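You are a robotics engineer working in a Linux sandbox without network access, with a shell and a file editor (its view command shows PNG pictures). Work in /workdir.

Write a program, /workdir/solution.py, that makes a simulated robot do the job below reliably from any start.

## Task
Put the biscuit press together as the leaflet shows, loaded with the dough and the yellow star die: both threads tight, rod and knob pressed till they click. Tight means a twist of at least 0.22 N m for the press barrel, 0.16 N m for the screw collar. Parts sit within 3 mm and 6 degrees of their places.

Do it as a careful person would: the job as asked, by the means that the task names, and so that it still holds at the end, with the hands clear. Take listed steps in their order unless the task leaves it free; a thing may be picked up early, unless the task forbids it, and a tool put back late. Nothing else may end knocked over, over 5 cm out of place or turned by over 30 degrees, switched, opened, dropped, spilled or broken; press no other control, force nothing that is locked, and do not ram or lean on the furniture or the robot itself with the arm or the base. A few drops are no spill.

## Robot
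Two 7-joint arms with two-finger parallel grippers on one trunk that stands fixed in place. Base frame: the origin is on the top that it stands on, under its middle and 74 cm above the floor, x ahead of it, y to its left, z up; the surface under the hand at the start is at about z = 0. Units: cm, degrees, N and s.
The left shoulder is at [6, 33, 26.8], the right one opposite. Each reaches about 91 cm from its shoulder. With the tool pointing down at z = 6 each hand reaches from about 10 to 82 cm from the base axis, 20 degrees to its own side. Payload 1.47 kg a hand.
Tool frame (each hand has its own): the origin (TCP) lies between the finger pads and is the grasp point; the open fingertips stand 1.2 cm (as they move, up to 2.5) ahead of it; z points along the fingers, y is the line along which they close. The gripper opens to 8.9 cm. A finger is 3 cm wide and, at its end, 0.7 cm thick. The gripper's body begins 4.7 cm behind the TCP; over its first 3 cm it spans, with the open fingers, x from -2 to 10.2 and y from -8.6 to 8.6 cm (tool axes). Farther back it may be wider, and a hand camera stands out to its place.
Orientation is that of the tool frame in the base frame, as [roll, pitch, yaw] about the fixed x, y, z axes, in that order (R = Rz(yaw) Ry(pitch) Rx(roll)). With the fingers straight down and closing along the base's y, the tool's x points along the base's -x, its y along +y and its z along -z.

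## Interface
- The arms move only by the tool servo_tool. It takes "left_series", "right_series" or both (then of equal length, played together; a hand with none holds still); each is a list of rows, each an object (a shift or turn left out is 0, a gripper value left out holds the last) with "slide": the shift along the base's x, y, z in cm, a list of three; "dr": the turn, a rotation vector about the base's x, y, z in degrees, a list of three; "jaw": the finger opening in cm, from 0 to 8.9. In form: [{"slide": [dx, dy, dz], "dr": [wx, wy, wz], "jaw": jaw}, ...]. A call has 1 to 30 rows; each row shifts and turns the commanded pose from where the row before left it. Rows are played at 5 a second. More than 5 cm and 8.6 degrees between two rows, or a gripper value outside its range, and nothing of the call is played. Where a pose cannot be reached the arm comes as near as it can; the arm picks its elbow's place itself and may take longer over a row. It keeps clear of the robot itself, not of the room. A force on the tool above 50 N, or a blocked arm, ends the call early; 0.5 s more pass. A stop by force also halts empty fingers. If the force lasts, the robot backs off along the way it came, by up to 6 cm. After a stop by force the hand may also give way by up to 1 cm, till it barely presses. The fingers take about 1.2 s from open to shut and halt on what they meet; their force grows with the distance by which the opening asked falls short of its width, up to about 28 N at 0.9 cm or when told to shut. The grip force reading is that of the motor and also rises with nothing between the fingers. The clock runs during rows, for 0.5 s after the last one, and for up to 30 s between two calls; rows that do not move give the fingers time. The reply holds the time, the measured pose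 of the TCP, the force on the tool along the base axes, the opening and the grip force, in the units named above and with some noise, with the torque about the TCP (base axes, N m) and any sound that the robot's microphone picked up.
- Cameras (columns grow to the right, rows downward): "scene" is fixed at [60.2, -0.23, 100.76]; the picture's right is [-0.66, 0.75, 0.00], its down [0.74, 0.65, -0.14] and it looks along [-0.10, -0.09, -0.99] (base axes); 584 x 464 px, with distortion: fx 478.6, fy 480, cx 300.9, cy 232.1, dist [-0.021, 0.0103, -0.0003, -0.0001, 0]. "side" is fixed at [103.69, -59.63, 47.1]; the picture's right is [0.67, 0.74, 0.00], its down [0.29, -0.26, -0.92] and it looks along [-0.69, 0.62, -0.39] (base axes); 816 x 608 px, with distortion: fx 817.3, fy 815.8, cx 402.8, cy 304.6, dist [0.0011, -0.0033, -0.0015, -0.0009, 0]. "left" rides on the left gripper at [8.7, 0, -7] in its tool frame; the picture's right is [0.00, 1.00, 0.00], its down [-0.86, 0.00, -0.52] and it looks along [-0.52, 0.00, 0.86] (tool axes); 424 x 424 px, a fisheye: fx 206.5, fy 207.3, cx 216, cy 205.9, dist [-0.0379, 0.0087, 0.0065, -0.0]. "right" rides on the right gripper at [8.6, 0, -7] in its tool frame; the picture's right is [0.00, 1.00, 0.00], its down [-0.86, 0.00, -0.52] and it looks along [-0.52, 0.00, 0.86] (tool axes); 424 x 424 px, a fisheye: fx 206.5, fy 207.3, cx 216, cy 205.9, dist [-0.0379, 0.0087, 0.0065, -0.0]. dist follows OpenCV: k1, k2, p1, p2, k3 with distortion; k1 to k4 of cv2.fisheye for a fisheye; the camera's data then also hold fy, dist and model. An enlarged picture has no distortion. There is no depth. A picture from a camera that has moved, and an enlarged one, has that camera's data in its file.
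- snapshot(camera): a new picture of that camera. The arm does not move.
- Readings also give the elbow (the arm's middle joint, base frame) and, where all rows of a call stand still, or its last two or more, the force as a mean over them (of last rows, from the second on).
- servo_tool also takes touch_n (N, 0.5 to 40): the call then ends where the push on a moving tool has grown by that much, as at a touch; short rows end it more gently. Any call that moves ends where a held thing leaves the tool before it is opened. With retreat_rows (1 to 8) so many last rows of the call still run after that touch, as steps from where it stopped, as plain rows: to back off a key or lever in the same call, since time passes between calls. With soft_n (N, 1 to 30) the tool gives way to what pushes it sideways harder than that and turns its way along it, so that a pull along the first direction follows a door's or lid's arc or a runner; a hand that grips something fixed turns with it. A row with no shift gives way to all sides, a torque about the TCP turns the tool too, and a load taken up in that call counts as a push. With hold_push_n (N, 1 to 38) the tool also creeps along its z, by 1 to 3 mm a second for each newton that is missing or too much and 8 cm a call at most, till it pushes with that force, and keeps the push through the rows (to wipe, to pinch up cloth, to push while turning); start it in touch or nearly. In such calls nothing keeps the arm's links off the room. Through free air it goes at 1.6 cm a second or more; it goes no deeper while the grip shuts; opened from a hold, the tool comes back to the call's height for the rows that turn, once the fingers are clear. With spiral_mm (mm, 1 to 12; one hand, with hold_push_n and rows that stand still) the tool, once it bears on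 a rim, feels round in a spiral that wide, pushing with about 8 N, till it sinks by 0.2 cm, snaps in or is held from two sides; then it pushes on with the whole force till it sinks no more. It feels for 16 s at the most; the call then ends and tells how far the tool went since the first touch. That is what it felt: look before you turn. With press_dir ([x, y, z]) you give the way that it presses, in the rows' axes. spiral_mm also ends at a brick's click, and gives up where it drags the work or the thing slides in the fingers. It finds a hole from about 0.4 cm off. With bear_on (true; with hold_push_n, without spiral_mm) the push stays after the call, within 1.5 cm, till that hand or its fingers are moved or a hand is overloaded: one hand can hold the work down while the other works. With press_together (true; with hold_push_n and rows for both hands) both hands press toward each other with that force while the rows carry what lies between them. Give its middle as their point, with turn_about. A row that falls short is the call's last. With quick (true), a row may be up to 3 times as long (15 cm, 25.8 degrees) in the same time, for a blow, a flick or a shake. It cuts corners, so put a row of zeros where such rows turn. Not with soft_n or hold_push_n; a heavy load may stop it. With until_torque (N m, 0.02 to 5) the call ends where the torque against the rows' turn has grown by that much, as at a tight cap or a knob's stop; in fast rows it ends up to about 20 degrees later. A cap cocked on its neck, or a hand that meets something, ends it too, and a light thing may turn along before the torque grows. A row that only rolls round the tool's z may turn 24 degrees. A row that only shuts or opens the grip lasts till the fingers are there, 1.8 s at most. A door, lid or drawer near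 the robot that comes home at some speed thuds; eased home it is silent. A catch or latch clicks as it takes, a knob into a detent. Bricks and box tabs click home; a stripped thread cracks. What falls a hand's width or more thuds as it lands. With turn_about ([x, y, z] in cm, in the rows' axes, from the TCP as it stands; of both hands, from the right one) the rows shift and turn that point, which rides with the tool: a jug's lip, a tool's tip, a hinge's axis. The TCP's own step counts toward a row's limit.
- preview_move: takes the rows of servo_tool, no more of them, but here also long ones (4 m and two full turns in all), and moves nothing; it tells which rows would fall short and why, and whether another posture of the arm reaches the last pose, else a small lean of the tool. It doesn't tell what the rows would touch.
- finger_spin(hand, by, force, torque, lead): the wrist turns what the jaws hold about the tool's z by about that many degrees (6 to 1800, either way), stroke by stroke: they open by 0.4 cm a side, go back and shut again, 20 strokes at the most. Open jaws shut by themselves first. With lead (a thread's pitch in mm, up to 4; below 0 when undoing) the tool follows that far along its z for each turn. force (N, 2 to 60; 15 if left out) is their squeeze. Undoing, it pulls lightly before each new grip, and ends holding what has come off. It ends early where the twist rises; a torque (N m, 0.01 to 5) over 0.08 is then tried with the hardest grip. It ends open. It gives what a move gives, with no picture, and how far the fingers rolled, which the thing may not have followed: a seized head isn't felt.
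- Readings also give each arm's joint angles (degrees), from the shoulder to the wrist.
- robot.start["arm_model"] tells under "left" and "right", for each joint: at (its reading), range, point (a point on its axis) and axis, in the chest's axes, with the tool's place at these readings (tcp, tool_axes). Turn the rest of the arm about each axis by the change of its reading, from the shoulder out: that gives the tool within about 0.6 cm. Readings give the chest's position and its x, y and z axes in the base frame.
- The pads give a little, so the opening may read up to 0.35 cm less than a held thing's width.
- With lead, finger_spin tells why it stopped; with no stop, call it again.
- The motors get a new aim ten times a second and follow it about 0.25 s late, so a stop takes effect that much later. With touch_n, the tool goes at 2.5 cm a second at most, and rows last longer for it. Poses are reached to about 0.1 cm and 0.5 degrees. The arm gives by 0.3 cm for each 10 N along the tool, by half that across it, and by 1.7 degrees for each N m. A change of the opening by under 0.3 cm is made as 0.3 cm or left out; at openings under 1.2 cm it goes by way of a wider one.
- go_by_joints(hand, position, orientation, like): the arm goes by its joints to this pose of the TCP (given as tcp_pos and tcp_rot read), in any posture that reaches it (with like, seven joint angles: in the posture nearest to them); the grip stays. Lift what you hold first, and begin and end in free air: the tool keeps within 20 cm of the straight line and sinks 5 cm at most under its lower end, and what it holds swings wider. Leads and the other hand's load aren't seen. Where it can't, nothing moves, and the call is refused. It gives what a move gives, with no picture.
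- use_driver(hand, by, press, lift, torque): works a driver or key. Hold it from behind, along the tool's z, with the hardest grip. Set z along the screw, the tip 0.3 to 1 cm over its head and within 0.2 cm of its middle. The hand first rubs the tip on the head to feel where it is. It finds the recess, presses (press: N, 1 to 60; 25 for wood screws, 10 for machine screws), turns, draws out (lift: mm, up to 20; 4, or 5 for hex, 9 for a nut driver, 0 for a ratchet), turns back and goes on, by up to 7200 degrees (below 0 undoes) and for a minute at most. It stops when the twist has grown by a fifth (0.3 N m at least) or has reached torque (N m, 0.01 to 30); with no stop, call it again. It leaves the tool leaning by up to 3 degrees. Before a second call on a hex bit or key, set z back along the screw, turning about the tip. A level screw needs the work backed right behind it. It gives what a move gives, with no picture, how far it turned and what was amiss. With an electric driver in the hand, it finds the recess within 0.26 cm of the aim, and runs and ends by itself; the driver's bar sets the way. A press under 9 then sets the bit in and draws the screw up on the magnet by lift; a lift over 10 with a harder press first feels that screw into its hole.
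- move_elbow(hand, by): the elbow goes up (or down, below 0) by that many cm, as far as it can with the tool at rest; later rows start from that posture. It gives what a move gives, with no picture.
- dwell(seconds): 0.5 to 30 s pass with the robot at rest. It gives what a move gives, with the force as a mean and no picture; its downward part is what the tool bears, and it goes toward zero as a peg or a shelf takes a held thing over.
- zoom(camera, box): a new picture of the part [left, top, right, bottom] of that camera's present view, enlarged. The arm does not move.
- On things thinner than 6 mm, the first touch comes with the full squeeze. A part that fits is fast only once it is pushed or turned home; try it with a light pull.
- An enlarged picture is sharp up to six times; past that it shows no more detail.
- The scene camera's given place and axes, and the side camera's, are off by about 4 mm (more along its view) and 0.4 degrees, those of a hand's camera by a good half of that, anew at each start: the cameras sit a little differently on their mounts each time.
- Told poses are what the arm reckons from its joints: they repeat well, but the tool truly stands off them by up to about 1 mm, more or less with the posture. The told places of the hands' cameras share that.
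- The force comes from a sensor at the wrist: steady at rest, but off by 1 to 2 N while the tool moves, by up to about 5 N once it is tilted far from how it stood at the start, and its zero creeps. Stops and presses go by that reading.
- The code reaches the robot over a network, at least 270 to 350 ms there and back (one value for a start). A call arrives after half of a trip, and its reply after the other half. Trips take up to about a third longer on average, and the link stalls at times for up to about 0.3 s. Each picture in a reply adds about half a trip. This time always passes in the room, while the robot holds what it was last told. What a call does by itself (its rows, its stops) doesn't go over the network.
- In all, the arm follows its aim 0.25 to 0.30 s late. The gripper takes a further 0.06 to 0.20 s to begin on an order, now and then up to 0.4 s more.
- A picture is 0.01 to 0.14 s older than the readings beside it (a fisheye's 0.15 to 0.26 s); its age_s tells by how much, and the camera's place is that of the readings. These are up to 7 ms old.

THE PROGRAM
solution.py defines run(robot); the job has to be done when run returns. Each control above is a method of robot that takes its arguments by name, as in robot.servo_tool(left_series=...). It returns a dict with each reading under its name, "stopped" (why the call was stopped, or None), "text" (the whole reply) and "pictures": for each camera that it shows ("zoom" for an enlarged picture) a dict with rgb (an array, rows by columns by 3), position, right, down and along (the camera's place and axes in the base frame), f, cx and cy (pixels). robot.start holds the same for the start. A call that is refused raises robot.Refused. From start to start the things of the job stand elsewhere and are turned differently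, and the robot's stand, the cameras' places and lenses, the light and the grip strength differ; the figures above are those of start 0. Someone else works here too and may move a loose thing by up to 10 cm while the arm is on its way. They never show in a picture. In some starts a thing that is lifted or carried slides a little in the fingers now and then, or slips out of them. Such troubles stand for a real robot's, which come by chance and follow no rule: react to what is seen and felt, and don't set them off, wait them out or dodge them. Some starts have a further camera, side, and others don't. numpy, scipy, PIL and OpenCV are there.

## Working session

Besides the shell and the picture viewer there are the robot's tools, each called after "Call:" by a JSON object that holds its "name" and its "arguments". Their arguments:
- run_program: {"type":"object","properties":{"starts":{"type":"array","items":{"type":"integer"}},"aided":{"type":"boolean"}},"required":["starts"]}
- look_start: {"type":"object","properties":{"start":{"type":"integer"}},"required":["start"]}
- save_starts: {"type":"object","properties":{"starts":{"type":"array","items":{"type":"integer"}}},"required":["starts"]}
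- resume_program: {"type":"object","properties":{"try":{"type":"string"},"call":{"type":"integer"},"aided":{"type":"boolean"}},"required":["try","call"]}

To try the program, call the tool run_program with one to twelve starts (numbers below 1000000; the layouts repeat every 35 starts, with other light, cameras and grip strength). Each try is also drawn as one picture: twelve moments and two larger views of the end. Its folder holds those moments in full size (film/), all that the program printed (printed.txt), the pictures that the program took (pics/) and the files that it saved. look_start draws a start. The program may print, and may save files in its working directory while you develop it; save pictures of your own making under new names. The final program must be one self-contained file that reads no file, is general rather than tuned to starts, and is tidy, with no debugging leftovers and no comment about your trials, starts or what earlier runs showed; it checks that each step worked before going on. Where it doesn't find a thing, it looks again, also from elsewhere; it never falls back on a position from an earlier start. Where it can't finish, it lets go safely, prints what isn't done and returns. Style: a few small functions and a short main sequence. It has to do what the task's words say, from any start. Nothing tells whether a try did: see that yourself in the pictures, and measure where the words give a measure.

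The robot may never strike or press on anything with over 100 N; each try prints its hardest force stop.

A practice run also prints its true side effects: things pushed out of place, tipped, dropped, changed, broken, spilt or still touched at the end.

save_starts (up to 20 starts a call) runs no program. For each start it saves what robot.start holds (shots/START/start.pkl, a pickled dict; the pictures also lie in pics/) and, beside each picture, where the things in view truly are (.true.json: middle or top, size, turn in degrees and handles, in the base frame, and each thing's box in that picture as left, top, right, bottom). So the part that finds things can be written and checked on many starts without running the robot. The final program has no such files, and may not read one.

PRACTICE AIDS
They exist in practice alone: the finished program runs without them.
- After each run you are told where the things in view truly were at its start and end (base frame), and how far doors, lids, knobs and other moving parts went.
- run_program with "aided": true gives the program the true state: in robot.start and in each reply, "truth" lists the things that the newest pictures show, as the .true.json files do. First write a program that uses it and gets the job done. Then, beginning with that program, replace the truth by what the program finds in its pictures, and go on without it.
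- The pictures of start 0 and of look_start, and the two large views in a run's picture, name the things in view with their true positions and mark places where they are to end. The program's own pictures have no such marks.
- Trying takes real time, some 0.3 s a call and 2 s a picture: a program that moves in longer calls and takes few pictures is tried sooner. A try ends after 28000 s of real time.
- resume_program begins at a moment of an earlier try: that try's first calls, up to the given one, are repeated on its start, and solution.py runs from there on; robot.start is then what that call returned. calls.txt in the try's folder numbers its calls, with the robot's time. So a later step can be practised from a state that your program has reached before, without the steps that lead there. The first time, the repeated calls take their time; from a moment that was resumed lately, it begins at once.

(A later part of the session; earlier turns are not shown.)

```bash
cd /workdir && wc -l p1_geo.py p2_see.py p3_arm.py p4_job.py dbg.py && cat mk.sh && cat p3_arm.py
```

```text
  222 p1_geo.py
  280 p2_see.py
  303 p3_arm.py
  702 p4_job.py
   99 dbg.py
 1606 total
#!/bin/sh
# mk.sh [dev]: builds solution.py
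cat p1_geo.py p2_see.py p3_arm.py p4_job.py > solution.py
[ "$1" = dev ] && cat dbg.py >> solution.py
python3 -m py_compile solution.py


# ---------------------------------------------------------------- the robot

SIDE = {"left": 1, "right": -1}
OTHER = {"left": "right", "right": "left"}
WIDE = 8.9
CHANCE = np.random.default_rng(0)               # so that a second attempt need not repeat the first
PAD = 1.55                                      # half a finger's width


def fingertip(jaw):
    """How far the fingertips stand ahead of the TCP at that opening."""
    return np.sqrt(5.47 ** 2 - (jaw / 2 - .95) ** 2) - 3


def gripper(pose, jaw):
    """The gripper as boxes; the first six are its fingers."""
    y, z = jaw / 2, fingertip(jaw)
    boxes = [Box((-PAD, s * (y + a), z - b), (PAD, s * (y + c), z - d)) for s in (-1, 1)
             for a, b, c, d in ((0, 4.4, .7, 0), (.7, 4.4, 1.3, 1.1), (0, 6.5, 2.8, 3.6))]
    boxes += [Box((-2, -y - 4.4, -9), (2.8, y + 4.4, -4.6)), Box((-3.8, -4.5, -15), (3.8, 4.5, -8.5)),
              Box((-5.5, -1.6, -12.3), (-3.2, 1.6, -8.5)), Box((7.5, -1.6, -10.4), (11.1, 1.6, -6.8)),
              Box((3.7, -1, -13), (8.5, 1, -9))]
    return [Thing(box, pose) for box in boxes]


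@cache
def gripper_points(jaw):
    """Points all over the gripper's surface, in the tool's frame."""
    points = []
    for k, part in enumerate(gripper(np.eye(4), jaw)):
        box, step = part.shape, .8 if k < 6 else 1.3
        grid = np.array([*product(*(np.linspace(a, b, 2 + int((b - a) / step)) for a, b in zip(box.low, box.high)))])
        points.append(grid[box.distance(grid) > -1e-6])
    return np.vstack(points)


def clearance(points, things, radii=0.0):
    """The least gap between balls at the points and the things, as far as it is under 4 cm."""
    gaps = [4.0]
    for thing in things:
        near = np.linalg.norm(points - thing.middle, axis=1) - radii < thing.shape.reach + 4
        if near.any():
            gaps.append((thing.distance(points[near]) - (radii + 0 * near)[near]).min())
    return min(gaps)


def camera_pose(picture):
    return frame(picture["position"], picture["along"], picture["right"])


class Arm:
    """One arm's kinematics and bulk."""

    def __init__(self, start, hand):
        model, self.side = start["arm_model"][hand], SIDE[hand]
        chest = np.vstack([np.c_[np.transpose(start["chest axes"]), start["chest position"]], [0, 0, 0, 1]])
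        self.zero, (self.low, self.high) = np.array(model["at"]), np.transpose(model["range"])
        self.points, self.axes = to_world(chest, model["point"]), np.array(model["axis"]) @ chest[:3, :3].T
        self.tool = chest @ frame(model["tcp"], model["tool_axes"][2], model["tool_axes"][0])

    def forward(self, joints):
        """The tool's pose, and a point and the direction of each joint's axis."""
        turns = Rotation.from_rotvec(self.axes * (joints - self.zero)[:, None], degrees=True).as_matrix()
        pose, points, axes = np.eye(4), [], []
        for point, axis, rotation in zip(self.points, self.axes, turns):
            points.append(pose[:3, :3] @ point + pose[:3, 3])
            axes.append(pose[:3, :3] @ axis)
            pose[:3, :3] = pose[:3, :3] @ rotation
            pose[:3, 3] = points[-1] - pose[:3, :3] @ point
        return pose @ self.tool, np.array(points), np.array(axes)

    def inverse(self, goal, joints):
        """Joints that reach the goal with the third left as it is, or None."""
        joints = np.array(joints, float)
        for _ in range(20):
            pose, points, axes = self.forward(joints)
            error = np.r_[(goal - pose)[:3, 3] / 30, np.radians(turn_between(pose, goal))]
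            if abs(error).max() < .002:
                joints[::2] = (joints[::2] + 180) % 360 - 180
                return joints if (joints > self.low + 8).all() and (joints < self.high - 8).all() else None
            slopes = np.vstack([np.cross(axes, pose[:3, 3] - points).T / 30, axes.T]) * [1, 1, 0, 1, 1, 1, 1]
            step = slopes.T @ np.linalg.solve(slopes @ slopes.T + 1e-4 * np.eye(6), error)
            joints += np.degrees(step) * min(1, .6 / abs(step).max())
        return None

    def postures(self, goal):
        """Joints that reach the goal with room to spare, the easiest first."""
        wrist = to_world(goal, -27 * Z) - self.points[1]
        bearing = np.degrees(np.arctan2(wrist[1], wrist[0])) * self.axes[0, 2]
        elbows = (0, -30, 30, -15, 15) if np.linalg.norm(wrist) < 73 else ()
        for elbow, (roll, spin) in product(elbows, ((0, 0), (-90, 0), (90, 0), (-90, 140), (90, -140))):
            joints = self.inverse(goal, [bearing, 0, elbow, 110, roll, 70, spin])
            if joints is not None and self.at_ease(joints):
                yield joints

    @staticmethod
    def at_ease(joints):
        return (abs(joints - [40, 0, 0, 97, 0, 86, 0]) < [85, 70, 90, 73, 135, 76, 161]).all()

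    def balls(self, joints):
        """Centres and radii of balls that cover the links."""
        pose, p, a = self.forward(joints)
        inner, outer = -7 * self.side * a[1], 8 * self.side * a[5]
        links = [(p[1], p[2], 5.5), (p[3] - 6 * a[3], p[3] + 6 * a[3], 5.5), (p[3], p[5], 5.5), (p[5], p[6], 5),
                 (p[6] - 8 * pose[:3, 2], to_world(pose, -18 * Z), 4.8),
                 (p[1] + inner, p[1] + inner + 14 * unit(p[2] - p[1]), 4.7),
                 (p[5] + outer, p[5] + outer + 16 * unit(p[3] - p[5]), 4)]
        return (np.vstack([np.linspace(start, end, 8) for start, end, _ in links]),
                np.repeat([radius for *_, radius in links], 8))


class Rig:
    """The robot with its newest readings, and what it knows of the things round it."""

    def __init__(self, robot):
        self.robot, self.reading, self.cameras = robot, robot.start, robot.start["pictures"]
        self.arms = {hand: Arm(robot.start, hand) for hand in SIDE}
        self.tints = {camera: table_tint(picture["rgb"]) for camera, picture in self.cameras.items()}
        self.mounts = {hand: np.linalg.inv(self.pose(hand)) @ camera_pose(self.cameras[hand]) for hand in SIDE}
        self.drift = np.zeros(3)                # how far the scene camera stands off its told place
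        self.floors = [Thing(Box((-50, -90, -9), (90, 90, 0)), np.eye(4))]
        self.fixtures, self.wall = [], 46.0
        self.things = {}                        # what is loose on the table, by name
        self.held = {}                          # for a hand, the name of its part and the part in the tool's frame
        self.sounds = ""
        self.setbacks = 0                       # in the present step
        self.built = {"ring": 0.0}              # the parts of the press and their heights

    def call(self, control, **arguments):
        try:
            reply = getattr(self.robot, control)(**arguments)
        except self.robot.Refused as refusal:
            raise Setback(f"{control} was refused: {refusal}") from None
        if "left_tcp_pos" in reply:
            self.reading = reply
        self.sounds += str(reply.get("heard") or "")
        for hand in list(self.held):
            gone = f"({hand} hand): the held thing left" in str(reply.get("stopped"))
            if gone or self.jaw(hand) < .5 or self.read(hand, "grip_force") < .5:
                raise Setback(f"the {self.held.pop(hand)[0]} slipped from the fingers")
        return reply

    def read(self, hand, name):
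        return np.array(self.reading[f"{hand}_{name}"])

    def pose(self, hand):
        rotation = Rotation.from_euler("xyz", self.read(hand, "tcp_rot"), degrees=True).as_matrix()
        return frame(self.read(hand, "tcp_pos"), rotation[:, 2], rotation[:, 0])

    def jaw(self, hand):
        return round(float(self.read(hand, "opening")), 1)

    def load(self, hand):
        return self.held[hand][1].moved(self.pose(hand))

    def tool(self, hand):
        """The gripper and what it holds."""
        return gripper(self.pose(hand), self.jaw(hand)) + ([self.load(hand)] if hand in self.held else [])

    def tool_points(self, hand):
        """Points all over the gripper and what it holds, in the tool's frame."""
        load = [outline(self.held[hand][1])] if hand in self.held else []
        return np.vstack([gripper_points(self.jaw(hand)), *load])

    def loose(self, without):
        return [thing for name, thing in self.things.items() if name not in without]

    def look(self, camera, points, margin, without=(), slack=(.03, .03)):
        """An enlarged picture of the points and what lies within the margin round them."""
        data, points = self.cameras[camera], np.atleast_2d(points)
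        local = to_local(self.pose(camera) @ self.mounts[camera] if camera in SIDE else camera_pose(data), points)
        off = np.linalg.norm(local[:, :2], axis=1) + 1e-6
        spread = np.arctan2(off, local[:, 2]) / off if camera in SIDE else 1 / local[:, 2]
        pixels = data["f"] * spread[:, None] * local[:, :2] + [data["cx"], data["cy"]]
        border = data["f"] * margin / np.linalg.norm(local, axis=1)[:, None]
        low, high, size = (pixels - border).min(0), (pixels + border).max(0), np.array(data["rgb"].shape[1::-1])
        half = size / 2 * np.clip(((high - low) / size).max(), 1 / 6, 1)
        centre = np.clip((low + high) / 2, half, size - half)
        picture = self.call("zoom", camera=camera, box=[*centre - half, *centre + half])["pictures"]["zoom"]
        picture = {**picture, "position": picture["position"] + self.drift * (camera == "scene")}
        screens = self.loose(without) + self.fixtures[:1] + self.tool("left") + self.tool("right")
        return View(picture, self.tints[camera], points.mean(0), screens, slack)

    def body(self, hand, joints=None):
        joints = self.read(hand, "joint angles") if joints is None else joints
        return Thing(Balls(*self.arms[hand].balls(joints)), np.eye(4))

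    def around(self, hand, without=()):
        """All that this arm may run into."""
        return self.floors + self.fixtures + self.loose(without) + self.tool(OTHER[hand]) + [self.body(OTHER[hand])]

    def gap(self, hand, joints, things):
        """The least gap between the things and the arm with its gripper and load."""
        points = to_world(self.arms[hand].forward(joints)[0], self.tool_points(hand))
        return min(self.arm_gap(hand, joints, things), clearance(points, things))

    def arm_gap(self, hand, joints, things):
        centres, radii = self.arms[hand].balls(joints)
        return clearance(centres, things, radii)

    def posture(self, hand, poses, things):
        """Joints for the first pose from which the arm can go on through the others, or None."""
        for first in self.arms[hand].postures(poses[0]):
            joints = first
            for pose in poses:
                joints = self.arms[hand].inverse(pose, joints)
                if joints is None or not Arm.at_ease(joints) or self.arm_gap(hand, joints, things) < 1.5:
                    break
            else:
                return first
        return None

    def routes(self, hand, start, end):
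        """Ways from some joints to others: over all that is loose, or straight, then round by chance."""
        arm = self.arms[hand]
        poses = [arm.forward(joints)[0] for joints in (start, end)]
        hang = max(-(self.tool_points(hand) @ pose[2, :3]).min() for pose in poses)
        safe = max([outline(thing)[:, 2].max() for thing in self.loose(())], default=12) + hang + 2
        far = np.linalg.norm((poses[1] - poses[0])[:2, 3]) > 6
        for spread, height in product([0] + [25] * 8, (safe, 0, 38, 48) if far else (0, safe, 38, 48)):
            up, down = (arm.inverse(shift(Z * (height - pose[2, 3])) @ pose, joints) if height > pose[2, 3] else joints
                        for pose, joints in zip(poses, (start, end)))
            if up is not None and down is not None:
                via = (up + down) / 2 + CHANCE.uniform(-spread, spread, 7) * [1, 1, 1, 1, 0, 1, 0]
                if not spread or Arm.at_ease(via):
                    stops = [up, via, down] if spread else [up, down]
                    yield [start, *(stop for stop in stops if abs(stop - [start, end]).max(1).min() > 3), end]

    def route(self, hand, end):
        """Joints to pass, from the present ones to the last, on a way through free air."""
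        start, things = self.read(hand, "joint angles"), self.around(hand)
        least = min(self.gap(hand, joints, things) for joints in (start, end)) - .3
        for need in (2.5, 1.0):
            for route in self.routes(hand, start, end):
                if all(self.gap(hand, joints, things) > min(need, least) for a, b in pairwise(route)
                       for joints in np.linspace(a, b, 3 + int(abs(b - a).max() / 4))[1:]):
                    return route
        raise Setback("there is no free way for the arm")

    def travel(self, hand, goal, joints=None):
        """Goes to a pose by the joints, round whatever is in the way."""
        joints = self.posture(hand, [goal], self.around(hand)) if joints is None else joints
        if joints is None:
            raise Setback("a pose is out of reach")
        stops = [stop for a, b in pairwise(self.route(hand, joints))
                 for stop in np.linspace(a, b, 2 + int(abs(b - a).max() / 100))[1:]]
        for stop in stops:
            pose = goal if stop is stops[-1] else self.arms[hand].forward(stop)[0]
            reply = self.call("go_by_joints", hand=hand, position=list(pose[:3, 3]), like=list(stop),
                              orientation=list(Rotation.from_matrix(pose[:3, :3]).as_euler("xyz", degrees=True)))
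            if reply["stopped"]:
                raise Setback(reply["stopped"])

    def station(self, hand, height=32):
        """Where the hand waits, out of the scene camera's way."""
        return frame([35, SIDE[hand] * min(38, self.wall - 15 if hand == "left" else 38), height], -Z, X)

    def park(self, hand):
        if abs(self.pose(hand) - self.station(hand)).max() > .5:
            self.travel(hand, self.station(hand))

    def follow(self, hand, poses, **options):
        """Plays a row for each pose; tells why it stopped early, if it did."""
        rows = [{"slide": list((b - a)[:3, 3]), "dr": list(turn_between(a, b))}
                for a, b in pairwise([self.pose(hand), *poses])]
        for k in range(0, len(rows), 30):
            stopped = self.call("servo_tool", **{f"{hand}_series": rows[k:k + 30]}, **options)["stopped"]
            if stopped:
                return stopped
        return None

    def feel(self, hand, goal, pace, **options):
        """Goes straight to a pose, by that many cm a row; tells why it stopped early, if it did."""
        start = self.pose(hand)
        slide, spin = (goal - start)[:3, 3], turn_between(start, goal)
        count = 1 + int(max(np.linalg.norm(slide) / pace, np.linalg.norm(spin) / 6))
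        return self.follow(hand, [shift(slide * part) @ turn(spin * part, start[:3, 3]) @ start
                                  for part in np.linspace(0, 1, count + 1)[1:]], **options)

    def move(self, hand, goal, pace=2.0, **options):
        stopped = self.feel(hand, goal, pace, **options)
        if stopped:
            raise Setback(stopped)

    def slide(self, hand, by, pace=2.0):
        self.move(hand, shift(by) @ self.pose(hand), pace)

    def back_off(self, hand, by):
        self.slide(hand, -by * self.pose(hand)[:3, 2])

    def set_jaw(self, hand, jaw):
        self.call("servo_tool", **{f"{hand}_series": [{"jaw": float(min(jaw, WIDE))}, {}, {}, {}]})

    def let_go(self, hand):
        del self.held[hand]
        self.set_jaw(hand, self.jaw(hand) + 2.4)

    def wrench(self, hand):
        """The force on the resting tool, and the torque about its TCP."""
        self.call("dwell", seconds=.5)
        return np.array([self.read(hand, "ft_force"), self.read(hand, "moment")])
```

```bash
cd /workdir && cat p4_job.py
```

```text
# ---------------------------------------------------------------- finding things

SURE = {"spring": .62, "rod": .6, "dough": .65, "press": .7}    # the least match that tells a thing from others
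MIDDLE = np.array([42.0, 0, 0])


def find_fixtures(rig):
    """The leaflet and the two boards; where one camera does not show them all, the next is asked."""
    leaflets, boards = [], []
    for camera in sorted(rig.cameras, key=["scene", "side", "left", "right"].index):
        view = rig.look(camera, MIDDLE, 100)
        leaflets = leaflets or [thing for thing in find_flat("leaflet", view) if thing.score > .45]
        for board in find_flat("board", view):
            if board.score > .45 and all(np.linalg.norm(board.foot - other.foot) > 15 for other in boards):
                boards.append(board)
        if leaflets and len(boards) > 1:
            return leaflets[0], boards[:2]
    raise Setback("the leaflet and the two boards were not all found")


def map_room(rig, view):
    """Notes what stays put: the leaflet on its stand, the boards with their fittings, and the wall."""
    leaflet, boards = find_fixtures(rig)
    board = max(boards, key=lambda thing: thing.foot[1]).pose
    rig.wall = max(rig.wall, view.at_height(view.table_top(), 0)[:, 1].max())
    rig.floors += [Thing(Box((-12.8, -9.8, -1), (12.8, 9.8, 1)), thing.pose) for thing in boards]
    rig.fixtures = [leaflet, Thing(Box((-20, -21, 0), (-5, 21, 1)), leaflet.pose @ turn(-60.5 * Y)),
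                    Thing(Box((-50, rig.wall, 0), (90, 99, 150)), np.eye(4)),
                    Thing(SHAPES["peg"], board @ shift([-8, -4, 1])),
                    Thing(SHAPES["socket"], board @ shift([-8, 5, 1]))]
    rig.things["rod"] = Thing(STANDING_ROD, rig.fixtures[-1].pose)


def floor_under(rig, points):
    """The height of the table or board under each point."""
    points = np.atleast_2d(points) * [1, 1, 0] + Z / 2
    return (np.min([floor.distance(points) for floor in rig.floors], axis=0) < -.3).astype(int)


def settle(rig, name, thing, eye):
    """The thing moved along the line of sight till it rests on the table, a board or a die's pedestal."""
    ends = [thing.foot, 2 * thing.middle - thing.foot]
    if name in ("spring", "rod") and abs(thing.axis[2]) < .5 and np.ptp(floor_under(rig, ends)) == 0:
        thing = thing.moved(swing(thing.axis, thing.axis * [1, 1, 0], thing.middle))
    points = outline(thing, .3)
    lowest = points[:, 2].min()
    level = floor_under(rig, points[points[:, 2] < lowest + .3].mean(0))[0]
    level += level and "die" in name and lowest > 1.4
    sight = thing.middle - eye
    return thing.moved(shift(sight / sight[2] * (level - lowest)))


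def mark(thing):
    return to_world(thing.pose, thing.shape.mark)


def find(rig, name, shape, camera, view):
    """Looks closely at the thing's last place and at each patch of its colour; gives the thing or None."""
    places, found = [mark(rig.things[name])] if name in rig.things else [], []
    patches = blobs(view, shape, 6, rig.loose([name]) + view.screens + [rig.body(hand) for hand in SIDE])
    poses = [pose for tilt in RESTS.get(name, (0,))[:2] for pose in rest_poses(name, shape, tilt)]
    rough = sorted((search(poses, view, point, 2.5) for point in patches), key=score, reverse=True)
    for point in places + [mark(thing) for thing in rough[:3] if thing.score > .35]:
        close = rig.look(camera, point, 2 * shape.reach + 2, [name])
        found.append(settle(rig, name, recognise(name, shape, [close], point), close.eye))
        if found[-1].score > SURE.get(name, .76) + .05:
            break
    return max((thing for thing in found if thing.score > SURE.get(name, .76)), key=score, default=None)


def find_from_elsewhere(rig, name, shape):
    """Goes over the table with the hands' cameras."""
    for hand in SIDE:
        for x, y in ((42, 34), (56, 34), (56, 12), (42, 12)):
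            point = np.array([x, SIDE[hand] * y, 0])
            rig.travel(hand, frame([x, np.clip(point[1], -50, rig.wall - 15), 32], -Z, X))
            thing = find(rig, name, shape, hand, rig.look(hand, point, 17, [name]))
            if thing:
                return thing
        rig.park(hand)
    raise Setback(f"the {name} was not found")


def true_up(rig):
    """Learns how far the scene camera is off, from where the hands' cameras see the press."""
    press = rig.things["press"]
    seen = [fit(press, [rig.look(hand, outline(press), 4, ["press"])], (2, 2, .01, .01, .01, .01), 2.5) for hand in SIDE]
    offsets = [thing.foot - press.foot for thing in seen if thing.score > .6]
    rig.drift = np.mean(offsets or [np.zeros(3)], axis=0)
    rig.things = {name: thing.moved(shift(rig.drift)) for name, thing in rig.things.items()}
    rig.floors, rig.fixtures = ([thing.moved(shift(rig.drift)) for thing in group] for group in (rig.floors, rig.fixtures))


def survey(rig, *needed):
    """Brings the map of the table up to date, and makes sure of the things that are needed next."""
    for hand in SIDE:
        rig.park(hand)
    first = not rig.fixtures
    view = rig.look("scene", MIDDLE, 100, list(rig.things))
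    if first:
        map_room(rig, view)
        view.screens = view.screens + rig.fixtures[:1]
    taken = [*rig.built, *(name for name, _ in rig.held.values())]
    shapes = {"press": stack(rig.built)} | {name: SHAPES[name] for name in [*PARTS, "blue die", "pink die"] if name not in taken}
    for name, shape in shapes.items():
        known = rig.things.get(name)
        if name in needed or known is None or view.match(known, .8).score < .55:
            thing = find(rig, name, shape, "scene", view)
            if thing or name in needed:
                rig.things[name] = thing or find_from_elsewhere(rig, name, shape)
    if first:
        rig.fixtures += [Thing(SHAPES["peg"], shift(thing.foot - 2 * Z)) for name, thing in rig.things.items() if "die" in name]
        true_up(rig)


# ---------------------------------------------------------------- taking a part

# width, tip: what the fingers close on at the part's top, and how high on it their tips then stand.
# girth, low: the same for the middle of a grip that leaves the top free for the other hand.
# meets, drop, seat: the height of its foot as it first meets the press, as it is let go, and as it then sits.
# shows: the least match that it gives when it is in the press.
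Part = namedtuple("Part", "width tip girth low meets drop seat shows")
PARTS = {
    "die": Part(5.0, .32, 5.0, .35, 3.4, 3.08, 1.4, .4),
    "barrel": Part(5.0, 8.5, 5.0, 4.0, 3.4, 2.85, 2.85, .55),
    "dough": Part(4.1, 4.6, 4.1, 1.5, 12.6, 8.0, 2.1, .3),
    "piston": Part(2.0, 2.4, 4.3, .6, 12.6, 10.2, 8.3, .45),
    "rod": Part(1.0, 3.9, 1.0, 1.5, 12.2, 10.35, 10.35, .3),
    "collar": Part(5.8, .8, 5.8, .9, 19.45, 13.5, 11.95, .55),
    "spring": Part(1.9, 3.5, 1.9, 1.2, 20.85, 13.7, 13.7, .5),
    "knob": Part(4.0, 1.4, 4.0, 2.1, 20.85, 19.6, 19.6, .55),
}
EITHER_WAY_UP, CLICKS = ("die", "dough", "spring"), ("rod", "knob")
SLACK = 2.6                                     # how much wider than a part the fingers come at it
# overlap: how far the part reaches in between the fingers; opening: how wide they are on the way in.
Grip = namedtuple("Grip", "cost thing pose width overlap opening")


def grip_pose(thing, height, azimuth, lean, depth, width):
    """The tool with its tips that far past a point on the axis; it leans to its camera's side."""
    return (frame(thing.foot, thing.axis, Z + .01 * X) @ turn(azimuth * Z) @ shift(height * Z) @ turn(lean * Y)
            @ frame((fingertip(width) - depth) * Z, -Z, X))


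def backed(pose, by):
    return pose @ shift(-by * Z)


def top_grips(name, thing, leans=(0,)):
    part = PARTS[name]
    return [Grip(abs(lean) / 10, thing, grip_pose(thing, part.tip, azimuth, lean, 0, part.width), part.width,
                 SHAPES[name].height - part.tip, part.width + SLACK)
            for azimuth, lean in product(range(0, 360, 15), leans)]


def side_grips(name, thing):
    """Grips from above across a lying or upturned part, best those that leave its top free."""
    part, shape, grips = PARTS[name], SHAPES[name], []
    heights = [part.low, *np.arange(2, shape.height - 1.7, 2.2)]
    for azimuth, lean, sign in product(range(0, 360, 15), (70, 90, 110, 130, 155, 180), (1, -1)):
        pose = grip_pose(thing, 0, azimuth, sign * lean, 0, part.girth)
        for height, depth, corner in product(heights, (1.1, .7, .4), (0, .8)) if pose[2, 2] < -.7 else ():
            cost = 5 - depth + corner + .8 * abs(height - part.low) + lean / 100 + (lean < 90)
            if corner == 0 or abs(pose[2, 0]) > .25:
                placed = shift(height * thing.axis) @ pose @ shift([corner * np.sign(pose[2, 0]), 0, depth])
                grips.append(Grip(cost, thing, placed, part.girth, depth + shape.radius, part.girth + SLACK))
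    return grips


def room(rig, grip, things):
    """How much room the gripper has as it comes in open and then shuts."""
    wide = gripper_points(min(grip.opening, WIDE))
    points = to_world(grip.pose, np.vstack([gripper_points(grip.width), wide, wide[::3] - 3 * Z, wide[::3] - 7 * Z]))
    return min(clearance(points, things), 6 * clearance(points, rig.floors), 1.5)


def effort(rig, hand, pose):
    """How awkward the pose is for that hand; after setbacks, chance has a greater say."""
    return (np.linalg.norm(turn_between(rig.pose(hand), pose)) / 150 + abs(backed(pose, 25)[1, 3] - 25 * SIDE[hand]) / 60
            + CHANCE.uniform(0, .05 + .5 * rig.setbacks))


def easiest(rig, hands, grips, without, stand_off):
    """The best of the grips that a hand can reach, with that hand and its joints at the stand-off."""
    things, least, best = rig.fixtures + rig.loose(without), np.inf, None
    options = [(grip.cost + effort(rig, hand, grip.pose), hand, grip) for grip in grips for hand in hands]
    for cost, hand, grip in sorted(options, key=lambda option: option[0]):
        gap = room(rig, grip, things) if cost + .6 < least else 0
        if gap > .1 and cost + 1 / (gap + .1) < least:
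            way = [backed(grip.pose, grip.overlap + stand_off), grip.pose]
            joints = rig.posture(hand, way, rig.around(hand, without))
            if joints is not None:
                least, best = cost + 1 / (gap + .1), (hand, grip, joints)
    if best is None:
        raise Setback("there is no room for a grip")
    return best


def grips_on_table(name, thing):
    ways = [thing] + [end_for_end(thing)] * (name in EITHER_WAY_UP)
    leans = (0,) if name == "die" else (0, 20, -20)
    return [grip._replace(cost=grip.cost + angle(grip.pose[:3, 2], -Z) / 60 + narrower, opening=grip.opening - narrower)
            for way in ways for grip in top_grips(name, way, leans) + side_grips(name, way)
            for narrower in (0, 1.4) if grip.pose[2, 2] < -.7]


def in_jaws(rig, hand, thing):
    """The thing in the tool's frame, as the shut fingers centre it."""
    thing = thing.moved(np.linalg.inv(rig.pose(hand)))
    return thing.moved(shift(-thing.middle[1] * Y) @ swing(thing.axis, thing.axis * [1, 0, 1], thing.middle))


def refit(thing, views):
    """A held part as the views show it: near where it should be, unless it has clearly slid."""
    if thing.shape is SHAPES["rod"]:            # too faint to be told from its background when searched for widely
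        return fit(thing, views, (.2, .2, .01, .01, .01, .01), .3)
    return max(fit(thing, views, (.5, .5, 1, 5, 5, 5), .4), fit(thing, views, (1, 1, 1, 9, 9, 9), 1.5),
               key=lambda found: found.score - .12 * np.linalg.norm(found.middle - thing.middle))


def close_on(rig, hand, name, grip):
    rig.feel(hand, grip.pose, .4, touch_n=6)
    if np.linalg.norm((grip.pose - rig.pose(hand))[:3, 3]) > .4:
        raise Setback(f"the fingers were stopped short of the {name}")
    for jaw in (grip.width + .4, grip.width - .6) if name == "dough" else (0,):
        rig.set_jaw(hand, jaw)
    if not grip.width - .8 < rig.jaw(hand) < grip.width + .4:
        raise Setback(f"the fingers missed the {name}")
    rig.held[hand] = name, in_jaws(rig, hand, Thing(SHAPES[name], grip.thing.pose))


def pick_up(rig, name):
    """Takes a part from the table, looking at it twice on the way in."""
    hands, views = list(SIDE), []
    for stand_off in (13, 4, 3):
        hand, grip, joints = easiest(rig, hands, grips_on_table(name, rig.things[name]), [name], stand_off)
        hands = [hand]
        if abs(rig.jaw(hand) - min(grip.opening, WIDE)) > .4:
            rig.set_jaw(hand, grip.opening)
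        rig.travel(hand, backed(grip.pose, grip.overlap + stand_off), joints)
        if len(views) < 2:
            views.append(rig.look(hand, outline(grip.thing), 2.5, [name]))
            thing = recognise(name, SHAPES[name], views, mark(grip.thing))
            if thing.score < SURE.get(name, .76) - .12:
                raise Setback(f"the {name} is no longer where it was")
            rig.things[name] = settle(rig, name, thing, views[-1].eye)
    close_on(rig, hand, name, grip)
    del rig.things[name]
    rig.slide(hand, 9 * Z, 1.0)


def put_down(rig, hand):
    """Sets what the hand holds on a free, even stretch of the table or a board."""
    (name, load), things, places = rig.held[hand], rig.fixtures + rig.loose(()), []
    for azimuth in range(0, 360, 45):
        pose = frame(0 * Z, -Z, heading(azimuth))
        axis = load.moved(pose).axis
        pose = swing(axis, axis * (Z if abs(axis[2]) > .85 else 1 - Z), 0 * Z) @ pose
        points = outline(load.moved(pose))
        lowest = min(points[:, 2].min(), to_world(pose, gripper_points(rig.jaw(hand)))[:, 2].min() - .2)
        for spot in product(range(38, 59, 4), range(-32, 33, 4), [-lowest]):
            floor = floor_under(rig, points * [1.3, 1.3, 1] + spot)
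            gap, place = clearance(points + spot, things, 4), shift(spot + floor[0] * Z) @ pose
            if np.ptp(floor) == 0 and gap > -3:
                places.append(Grip(-gap, load.moved(place), place, rig.jaw(hand), 3, rig.jaw(hand) + 2.4))
    _, place, joints = easiest(rig, [hand], places, (), 3)
    rig.travel(hand, backed(place.pose, 6), joints)
    rig.feel(hand, shift(-.1 * Z) @ place.pose, .2, touch_n=3)
    rig.let_go(hand)
    rig.things[name] = place.thing
    rig.back_off(hand, 10)


def takers_grips(rig, giver, name):
    """The three best grips on the top of a held part that keep clear of the holding fingers."""
    given, grips = rig.pose(giver), []
    for grip in top_grips(name, rig.load(giver)):
        gap = clearance(to_world(grip.pose, gripper_points(grip.width)), gripper(given, rig.jaw(giver)))
        cost = -20 * min(gap, .2) - abs(grip.pose[:3, 1] @ given[:3, 1]) - .1 * grip.pose[:3, 0] @ given[:3, 2]
        grips += [grip._replace(cost=cost)] * bool(gap > -.2)
    return sorted(grips, key=lambda grip: grip.cost)[:3]


def meeting(rig, giver, name):
    """Where the giver can hold its part out: the other hand's grip, the motion there and joints for both."""
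< truncated lines 288-379 >
...hape.height + 2) * Z - thing.foot) @ lean @ pose


def line_up(rig, hand, name):
    """Holds the part over the press, and moves it till the two are seen in line."""
    watcher, press = OTHER[hand], rig.things["press"]
    azimuth = watch(rig, watcher, to_world(press.pose, press.shape.height * Z))
    for swivel in (-55, -70, -40, 55, -125):
        pose = over_press(rig, hand, azimuth + swivel * SIDE[watcher])
        way = [pose, shift(Z * (PARTS[name].drop - press.shape.height - 2)) @ pose]
        joints = rig.posture(hand, way, rig.around(hand))
        if joints is not None:
            break
    rig.travel(hand, pose, joints)
    for look in range(6):
        press, thing = sight(rig, hand, name, look > 0)
        mouth = to_world(press.pose, PARTS[name].meets * Z)
        sag = Z * (mouth[2] - PARTS[name].meets)
        rig.things["press"] = Thing(press.shape, shift(mouth * [1, 1, 0]))
        rig.held[hand] = name, thing.moved(np.linalg.inv(rig.pose(hand)) @ shift(-sag))
        if look and max(np.linalg.norm((mouth - thing.foot)[:2]) / .2, angle(thing.axis, Z) / 3) < .75 + look / 4:
            return
        rig.move(hand, over_press(rig, hand), 1.0)
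    raise Setback(f"the {name} did not come into line")


def lower(rig, hand, name):
    """Feels the part down into its place; where it catches on a rim, tries beside, most along the fingers' width."""
    part, above, height = PARTS[name], over_press(rig, hand), rig.things["press"].shape.height + 2
    spacing, count = (.16, 70) if name == "rod" else (.075, 16)
    spots = [spacing * np.sqrt(k) * heading(137.5 * k + 50 * rig.setbacks) for k in range(count)]
    for spot in (spot for spot in spots if abs(spot @ above[:3, 1]) < .33):
        rig.move(hand, shift(spot + Z * (part.meets + .6 - height)) @ above, .5, touch_n=5)
        rig.feel(hand, shift(spot + Z * (part.drop - .3 - height)) @ above, .12, touch_n=4)
        foot = rig.load(hand).foot[2]
        if foot < max((part.meets + part.drop) / 2, part.drop + .5):
            return
        rig.slide(hand, Z * max(part.meets + .6 - foot, .5))
    raise Setback(f"the {name} caught on the way in")


def clicked(rig, name):
    return name not in CLICKS or "snap" in rig.sounds


def press_down(rig, hand, name):
    """Presses the part till it clicks: the rod briskly, since a lasting load dents the dough, the knob by degrees."""
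    start = rig.pose(hand)
    for k in range(2 if name == "rod" else 25):
        sunk = start[2, 3] - rig.pose(hand)[2, 3]
        if clicked(rig, name) or rig.read(hand, "ft_force")[2] > 40 or sunk > 2:
            return
        jab = 1.9 + .3 * k + .05 * rig.setbacks
        depths = (0, 0, jab, jab, .6) if name == "rod" else (sunk + .25,)
        rig.follow(hand, [shift(-depth * Z) @ start for depth in depths])


def build(rig, name, height):
    """Notes that the part now sits at that height in the press, or with None that it is not there."""
    rig.built = {part: z for part, z in {**rig.built, name: height}.items() if z is not None}
    rig.things["press"] = Thing(stack(rig.built), rig.things["press"].pose)


def put_in(rig, hand, name):
    """Lowers the part into the press and lets go, once it is seen that the press is still under it."""
    rig.sounds = ""
    try:
        line_up(rig, hand, name)
        lower(rig, hand, name)
    except Setback:
        if hand not in rig.held and np.linalg.norm((rig.pose(hand)[:3, 3] - rig.things["press"].foot)[:2]) < 2.5:
            build(rig, name, PARTS[name].seat)  # it fell over the press, so that is where to look first
        raise
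    press = rig.things["press"]
    seen = fit(press, [rig.look(OTHER[hand], outline(press), 2, ["press"])], (1, 1, 1, .5, .5, .5), 1)
    if seen.score < .45:
        raise Setback("the press is no longer under the part")
    press_down(rig, hand, name)
    if name == "rod" and not clicked(rig, name):
        rig.slide(hand, 6 * Z, 1.0)
        raise Setback("the rod did not click")
    rig.slide(hand, Z * (.05 + .06 * max(rig.read(hand, "ft_force")[2], 0)))
    rig.let_go(hand)
    build(rig, name, PARTS[name].seat)
    rig.slide(hand, Z * (rig.things["press"].shape.height + 5.5 - rig.pose(hand)[2, 3]))


def poke(rig, hand, name):
    """Pushes on the part with the shut fingertips, till it clicks if it should; tells whether it is down."""
    top = rig.things["press"].foot + Z * (rig.built[name] + SHAPES[name].height + fingertip(0))
    above = frame(top * [1, 1, 0] + Z * (rig.things["press"].shape.height + 6), -Z, X)
    rig.set_jaw(hand, 0)
    rig.travel(hand, above)
    rig.feel(hand, frame(top - .3 * Z, -Z, X), .15, touch_n=5)
    down = rig.pose(hand)[2, 3] < top[2] + .35
    press_down(rig, hand, name)
    rig.move(hand, above, 1.0)
    return down


def seen_in_place(rig, hand, name):
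    """The part as that hand's camera sees it, in the frame of the rest of the press."""
    press, height = rig.things["press"], rig.built[name]
    watch(rig, hand, press.foot + press.shape.height * Z, (70, 60) if name == "dough" else (30, 42))
    view = rig.look(hand, outline(press), 3, ["press"])
    rest = Thing(stack({part: z for part, z in rig.built.items() if part != name}), press.pose)
    cover = [Thing(SHAPES[name], press.pose @ shift(height * Z))] * (name not in ("die", "dough", "piston"))
    screens, view.screens = view.screens, view.screens + cover
    rest = fit(rest, [view], (1, 1, .3, .5, .5, .5), 1.5)
    if rest.score < .5:
        raise Setback("the press is no longer where it was")
    solid = (rest.shape.colours != "glass") | (name == "dough")
    view.screens = screens + [Thing(Round(rest.shape.stretches[solid], rest.shape.colours[solid]), rest.pose)]
    thing = fit(Thing(SHAPES[name], rest.pose @ shift(height * Z)), [view], (.1, .1, 1, 4, 4, 4), .8)
    return thing.moved(np.linalg.inv(rest.pose))


def check(rig, name):
    """Makes sure that the part sits as it should, looking from both sides and pushing it home if need be."""
    hand, seen = min(SIDE, key=lambda hand: -rig.pose(hand)[2, 2]), False
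    for _ in range(3):
        rig.park(OTHER[hand])
        thing = seen_in_place(rig, hand, name)
        if thing.score > PARTS[name].shows:
            seen = True
            sits = abs(thing.foot[2] - rig.built[name]) < (1 if name == "dough" else .45) and angle(thing.axis, Z) < 6
            if name not in (*THREADS, "dough") and not (sits and clicked(rig, name)):
                sits = poke(rig, OTHER[hand], name)
            if sits and clicked(rig, name):
                return
        hand = OTHER[hand]
    if not (clicked(rig, name) if name == "rod" else seen):
        build(rig, name, None)
    raise Setback(f"the {name} is not seen in its place")


# ---------------------------------------------------------------- screwing

# home: the part's height when tight; torque: what it is tightened to, in N m.
# held: height, lean, depth and width of the grip that holds the press; turned: of the grip on the part.
Thread = namedtuple("Thread", "home torque held turned")
THREADS = {"barrel": Thread(2.1, .4, (3.2, -65, .75, 5.8), (8.0, 45, .9, 5.0)),
           "collar": Thread(11.2, .3, (5.8, -70, .9, 5.0), (.9, 35, 1.0, 5.8))}
PITCH = .3


def turning_pose(rig, name, azimuth):
    height, *rest = THREADS[name].turned
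    return grip_pose(rig.things["press"], rig.built[name] + height, azimuth, *rest)


def steady(rig, name):
    """Takes hold of the press from the side; tells with which hand."""
    hands, (height, lean, depth, width) = list(SIDE), THREADS[name].held
    things, azimuths = rig.fixtures + rig.loose(["press"]), np.arange(0, 360, 10)
    blocked = np.array([clearance(to_world(turning_pose(rig, name, a), gripper_points(WIDE)), things) < 1 for a in azimuths])
    costs = [2 * abs(heading(a)[0]) + blocked @ np.cos(np.radians(azimuths - a)).clip(0) ** 3 for a in azimuths]
    for stand_off in (8, 2.5):
        press = rig.things["press"]
        grips = [Grip(cost, press, grip_pose(press, height, azimuth, lean, depth, width), width, 4, WIDE)
                 for cost, azimuth in zip(costs, azimuths)]
        hand, grip, joints = easiest(rig, hands, grips, ["press"], stand_off)
        hands = [hand]
        rig.set_jaw(hand, WIDE)
        rig.travel(hand, backed(grip.pose, grip.overlap + stand_off), joints)
        view = rig.look(hand, outline(press), 2.5, ["press"])
        press = fit(press, [view], (2, 2, .01, .01, .01, .01), 2.0)
        if press.score < .55:
            raise Setback("the press is no longer where it was")
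        rig.things["press"] = press
    pose = shift(press.foot - grip.thing.foot) @ grip.pose
    rig.move(hand, backed(pose, 5))
    rig.move(hand, pose, .4, touch_n=6)
    rig.set_jaw(hand, 0)
    if abs(rig.jaw(hand) - width) > .4:
        raise Setback("the fingers missed the press")
    sideways = rig.pose(hand)[:3, 1]
    rig.things["press"] = press.moved(shift(sideways * (sideways @ (rig.pose(hand)[:3, 3] - press.foot)) * [1, 1, 0]))
    return hand


def free_swing(rig, hand, name, middle):
    """The azimuths between which the hand can swing round the part, and joints to come in at the middle."""
    things, pose = rig.around(hand, ["press"]), turning_pose(rig, name, middle)
    start, ends = rig.posture(hand, [backed(pose, 11), pose], things), [middle, middle]
    for k, step in enumerate((10, -10) if start is not None and rig.gap(hand, start, things) > 2.5 else ()):
        joints = start
        for azimuth in middle + step * np.arange(7):
            joints = rig.arms[hand].inverse(turning_pose(rig, name, azimuth), joints)
            if (joints is None or not Arm.at_ease(joints) or abs(joints[6]) > 125 or rig.arm_gap(hand, joints, things) < 2
                    or rig.gap(hand, joints, things) < .8):
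                break
            ends[k] = azimuth
    return ends[0], middle, ends[1], start


def short_of(rig, hand, name, azimuth):
    """How many degrees the hand has still to turn clockwise to reach that azimuth."""
    return turn_between(turning_pose(rig, name, azimuth), rig.pose(hand))[2]


def swing_round(rig, hand, name, end, step, **options):
    """Swings the hand round the press, by that many degrees a row."""
    way = short_of(rig, hand, name, end)
    azimuths = np.linspace(end + way, end, 2 + int(abs(way) / step))[1:]
    rig.follow(hand, [turning_pose(rig, name, azimuth) for azimuth in azimuths], **options)


def twist(rig, holder, rest):
    """The clockwise torque about the press's axis that the holding hand bears, beyond its rest."""
    force, torque = rig.wrench(holder) - rest
    return -torque[2] - np.cross(rig.pose(holder)[:3, 3] - rig.things["press"].foot, force)[2] / 100


def snug(rig, hand, name, last, rest):
    """Turns on degree by degree while the thread resists; tells whether it came tight."""
    for step in range(int(min(short_of(rig, hand, name, last), 30))):
        rig.move(hand, turn(-Z, rig.things["press"].foot) @ rig.pose(hand))
        torque = twist(rig, OTHER[hand], rest)
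        if torque > THREADS[name].torque or step > 2 and torque < .08:
            return torque > THREADS[name].torque
    return False


def stroke(rig, hand, name, last, gently):
    """Grips the part, turns it on till the swing ends or it is tight, and lets go; tells if it is tight."""
    thread, rest = THREADS[name], rig.wrench(OTHER[hand])
    rig.set_jaw(hand, 0)
    if abs(rig.jaw(hand) - thread.turned[-1]) > .4:
        raise Setback(f"the fingers missed the {name}")
    tight = gently and snug(rig, hand, name, last, rest)
    for _ in range(8):
        way = short_of(rig, hand, name, last)
        if tight or way < 3:
            break
        swing_round(rig, hand, name, last, 2.5, until_torque=.22)
        rig.built[name] = max(thread.home, rig.built[name] - PITCH * (way - short_of(rig, hand, name, last)) / 360)
        tight = snug(rig, hand, name, last, rest)
    rig.set_jaw(hand, thread.turned[-1] + 1.6)
    return tight


def tighten(rig, name):
    """One hand holds the press while the other screws the part down, till it is tight twice running."""
    holder = steady(rig, name)
    hand, (x, y, _), tight = OTHER[holder], rig.pose(holder)[:3, 2], 0
    rig.set_jaw(hand, THREADS[name].turned[-1] + 1.6)
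    swings = [free_swing(rig, hand, name, np.degrees(np.arctan2(y, x)) + off) for off in (0, 20, -20, 40, -40, 60, -60, 80, -80)]
    first, middle, last, joints = max(swings, key=lambda swing: swing[0] - swing[2])
    if first - last < 30:
        raise Setback(f"there is no room to turn the {name}")
    rig.travel(hand, backed(turning_pose(rig, name, middle), 11), joints)
    rig.move(hand, turning_pose(rig, name, middle), .5, touch_n=6)
    for _ in range(int(2000 / (first - last))):
        swing_round(rig, hand, name, (first + last) / 2 if tight else first, 6)
        tight = tight + 1 if stroke(rig, hand, name, last, tight > 0) else 0
        if tight == 2:
            break
    swing_round(rig, hand, name, middle, 6)
    rig.back_off(hand, 11)
    rig.set_jaw(holder, WIDE)
    rig.back_off(holder, 9)
    if tight < 2:
        raise Setback(f"the {name} did not come tight")
    build(rig, name, THREADS[name].home)


# ---------------------------------------------------------------- the job

ATTEMPTS = 9


def recover(rig, keep):
    """Draws both hands back from the work; a part in the fingers is kept or put down."""
    rig.call("dwell", seconds=1)
    for hand in SIDE:
        if hand not in rig.held:
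            rig.set_jaw(hand, rig.jaw(hand) + 2)
    for hand in sorted(SIDE, key=lambda hand: -rig.pose(hand)[2, 3]):
        if rig.gap(hand, rig.read(hand, "joint angles"), rig.around(hand)) < 2.5 and rig.pose(hand)[2, 3] < 30:
            rig.feel(hand, backed(rig.pose(hand), 10), 1.0, touch_n=15)
    for hand in list(rig.held) * (not keep):
        rig.park(OTHER[hand])
        put_down(rig, hand)


def do_step(rig, name):
    survey(rig, "press", name)
    if name not in rig.built:
        put_in(rig, fetch(rig, name), name)
    check(rig, name)
    if name in THREADS:
        survey(rig, "press")
        tighten(rig, name)
        check(rig, name)


def went_well(action, *arguments):
    try:
        action(*arguments)
    except (Setback, ValueError, cv2.error) as setback:
        print(f"Setback: {setback}.")
        return False
    return True


def persist(rig, name):
    """Tries a step till it is done; tells whether it is."""
    for rig.setbacks in range(ATTEMPTS):
        if went_well(do_step, rig, name):
            return True
        any(went_well(recover, rig, rig.setbacks % 3 < 2) for _ in range(2))
    return False


def run(robot):
    rig, left = Rig(robot), list(PARTS)
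    while left and persist(rig, left[0]):
        left.pop(0)
    for hand in list(rig.held):
        went_well(put_down, rig, hand)
    for hand in SIDE:
        went_well(rig.park, hand)
    print(f"Not done: {', '.join(left)}." if left else "The press is together.")
```

```bash
cd /workdir && sed -n 285,382p p4_job.py
```

```text
def meeting(rig, giver, name):
    """Where the giver can hold its part out: the other hand's grip, the motion there and joints for both."""
    taker, given = OTHER[giver], rig.pose(giver)
    things = rig.floors + rig.fixtures + rig.loose(())
    for grip, z, roll, x, yaw in product(takers_grips(rig, giver, name), (24, 30, 36), (0, 30, -30, 90, -90, 180),
                                         (48, 55), (0, 20, -20)):
        towards, away = -given[:3, 2], -grip.pose[:3, 2]
        now = frame(grip.thing.middle, towards - away, towards + away + .01 * given[:3, 0])
        motion = frame([x, 0, z], heading(90 * SIDE[giver] + yaw), Z) @ turn(roll * Z) @ np.linalg.inv(now)
        poses = {giver: [motion @ given, backed(motion @ given, 9)],
                 taker: [backed(motion @ grip.pose, grip.overlap + 10), motion @ grip.pose]}
        if all(clearance(to_world(pose, gripper_points(WIDE)), things) > 3 for way in poses.values() for pose in way):
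            joints = {hand: rig.posture(hand, way, things) for hand, way in poses.items()}
            if all(found is not None for found in joints.values()):
                return grip, motion, joints
    put_down(rig, giver)
    raise Setback(f"the {name} had to be set down for a better grip")


def hand_over(rig, giver, name):
    """Passes a part that lay on its side or on its head to the other hand, which takes it by the top."""
    taker, (grip, motion, joints) = OTHER[giver], meeting(rig, giver, name)
    rig.travel(giver, motion @ rig.pose(giver), joints[giver])
    rig.set_jaw(taker, grip.opening)
    rig.travel(taker, backed(motion @ grip.pose, grip.overlap + 10), joints[taker])
    views = []
    for stand_off in (3.5, 2.5):
        thing = rig.load(giver)
        views.append(rig.look(taker, outline(thing), 2))
        thing = refit(thing, views)
        if thing.score < SURE.get(name, .76) - .3:
            raise Setback(f"the {name} is not seen in the fingers")
        rig.held[giver] = name, in_jaws(rig, giver, thing)
        thing = rig.load(giver)
        pose = frame(thing.foot + thing.axis * (PARTS[name].tip + fingertip(grip.width)), -thing.axis,
                     (motion @ grip.pose)[:3, 0])
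        rig.move(taker, backed(pose, grip.overlap + stand_off))
    close_on(rig, taker, name, grip._replace(thing=thing, pose=pose))
    rig.let_go(giver)
    rig.back_off(giver, 9)
    rig.park(giver)


def fetch(rig, name):
    """Gets the part into a hand, held by its top; tells which hand that is."""
    if not rig.held:
        pick_up(rig, name)
    (hand, (_, thing)), = rig.held.items()
    if angle(thing.axis, -Z) < 40:
        return hand
    hand_over(rig, hand, name)
    return OTHER[hand]


# ---------------------------------------------------------------- putting a part in

def watch(rig, hand, point, rises=(30, 42)):
    """Brings a hand's camera to where it sees the point from the side; tells from which azimuth."""
    things = rig.around(hand)
    for distance, rise, azimuth in product((32, 27), rises, np.array([90, 70, 110, 50]) * SIDE[hand]):
        pose = frame(0 * Z, -heading(azimuth, 68 - rise), heading(azimuth))
        pose = shift(point + distance * heading(azimuth, 90 - rise) - (pose @ rig.mounts[hand])[:3, 3]) @ pose
        joints = rig.posture(hand, [pose], things)
        if joints is not None and rig.gap(hand, joints, things) > 3:
            rig.set_jaw(hand, WIDE)
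            rig.travel(hand, pose, joints)
            return azimuth
    raise Setback("there is no place from which to watch the press")


def sight(rig, hand, name, near):
    """The press and the part held over it, as the cameras see them."""
    press, thing = rig.things["press"], rig.load(hand)
    points = np.vstack([outline(press), outline(thing)])
    points = points[abs(points[:, 2] - press.shape.height + 1) < (9 if near else 30)]
    if name == "rod":                           # it shows only against the piston, so heights are taken as known
        views, loose = [rig.look(hand, points, 1.5, ["press"])], (2, 2, .01, .01, .01, .01)
    else:                                       # the working hand's view is trusted only sideways
        views = [rig.look(hand, points, 1.5, ["press"], (.03, 1)), rig.look(OTHER[hand], points, 2, ["press"])]
        loose = (2, 2, 1, .5, .5, .5)
    press, thing = fit(press, views, loose, .6 if near else 2), refit(thing, views)
    if press.score < .5 or thing.score < SURE.get(name, .76) - .33:
        raise Setback(f"the {name} is not seen over the press")
    return press, thing


def over_press(rig, hand, azimuth=None):
    """The tool's pose that holds its part upright, a little over the press."""
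    press, thing, pose = rig.things["press"], rig.load(hand), rig.pose(hand)
    if azimuth is not None:
        upright = frame(0 * Z, -Z, heading(azimuth)) @ np.linalg.inv(pose)
        thing, pose = thing.moved(upright), upright @ pose
    lean = swing(thing.axis, Z, thing.foot) if angle(thing.axis, Z) > 2 else np.eye(4)
    return shift(press.foot + (press.shape.height + 2) * Z - thing.foot) @ lean @ pose


def line_up(rig, hand, name):
```

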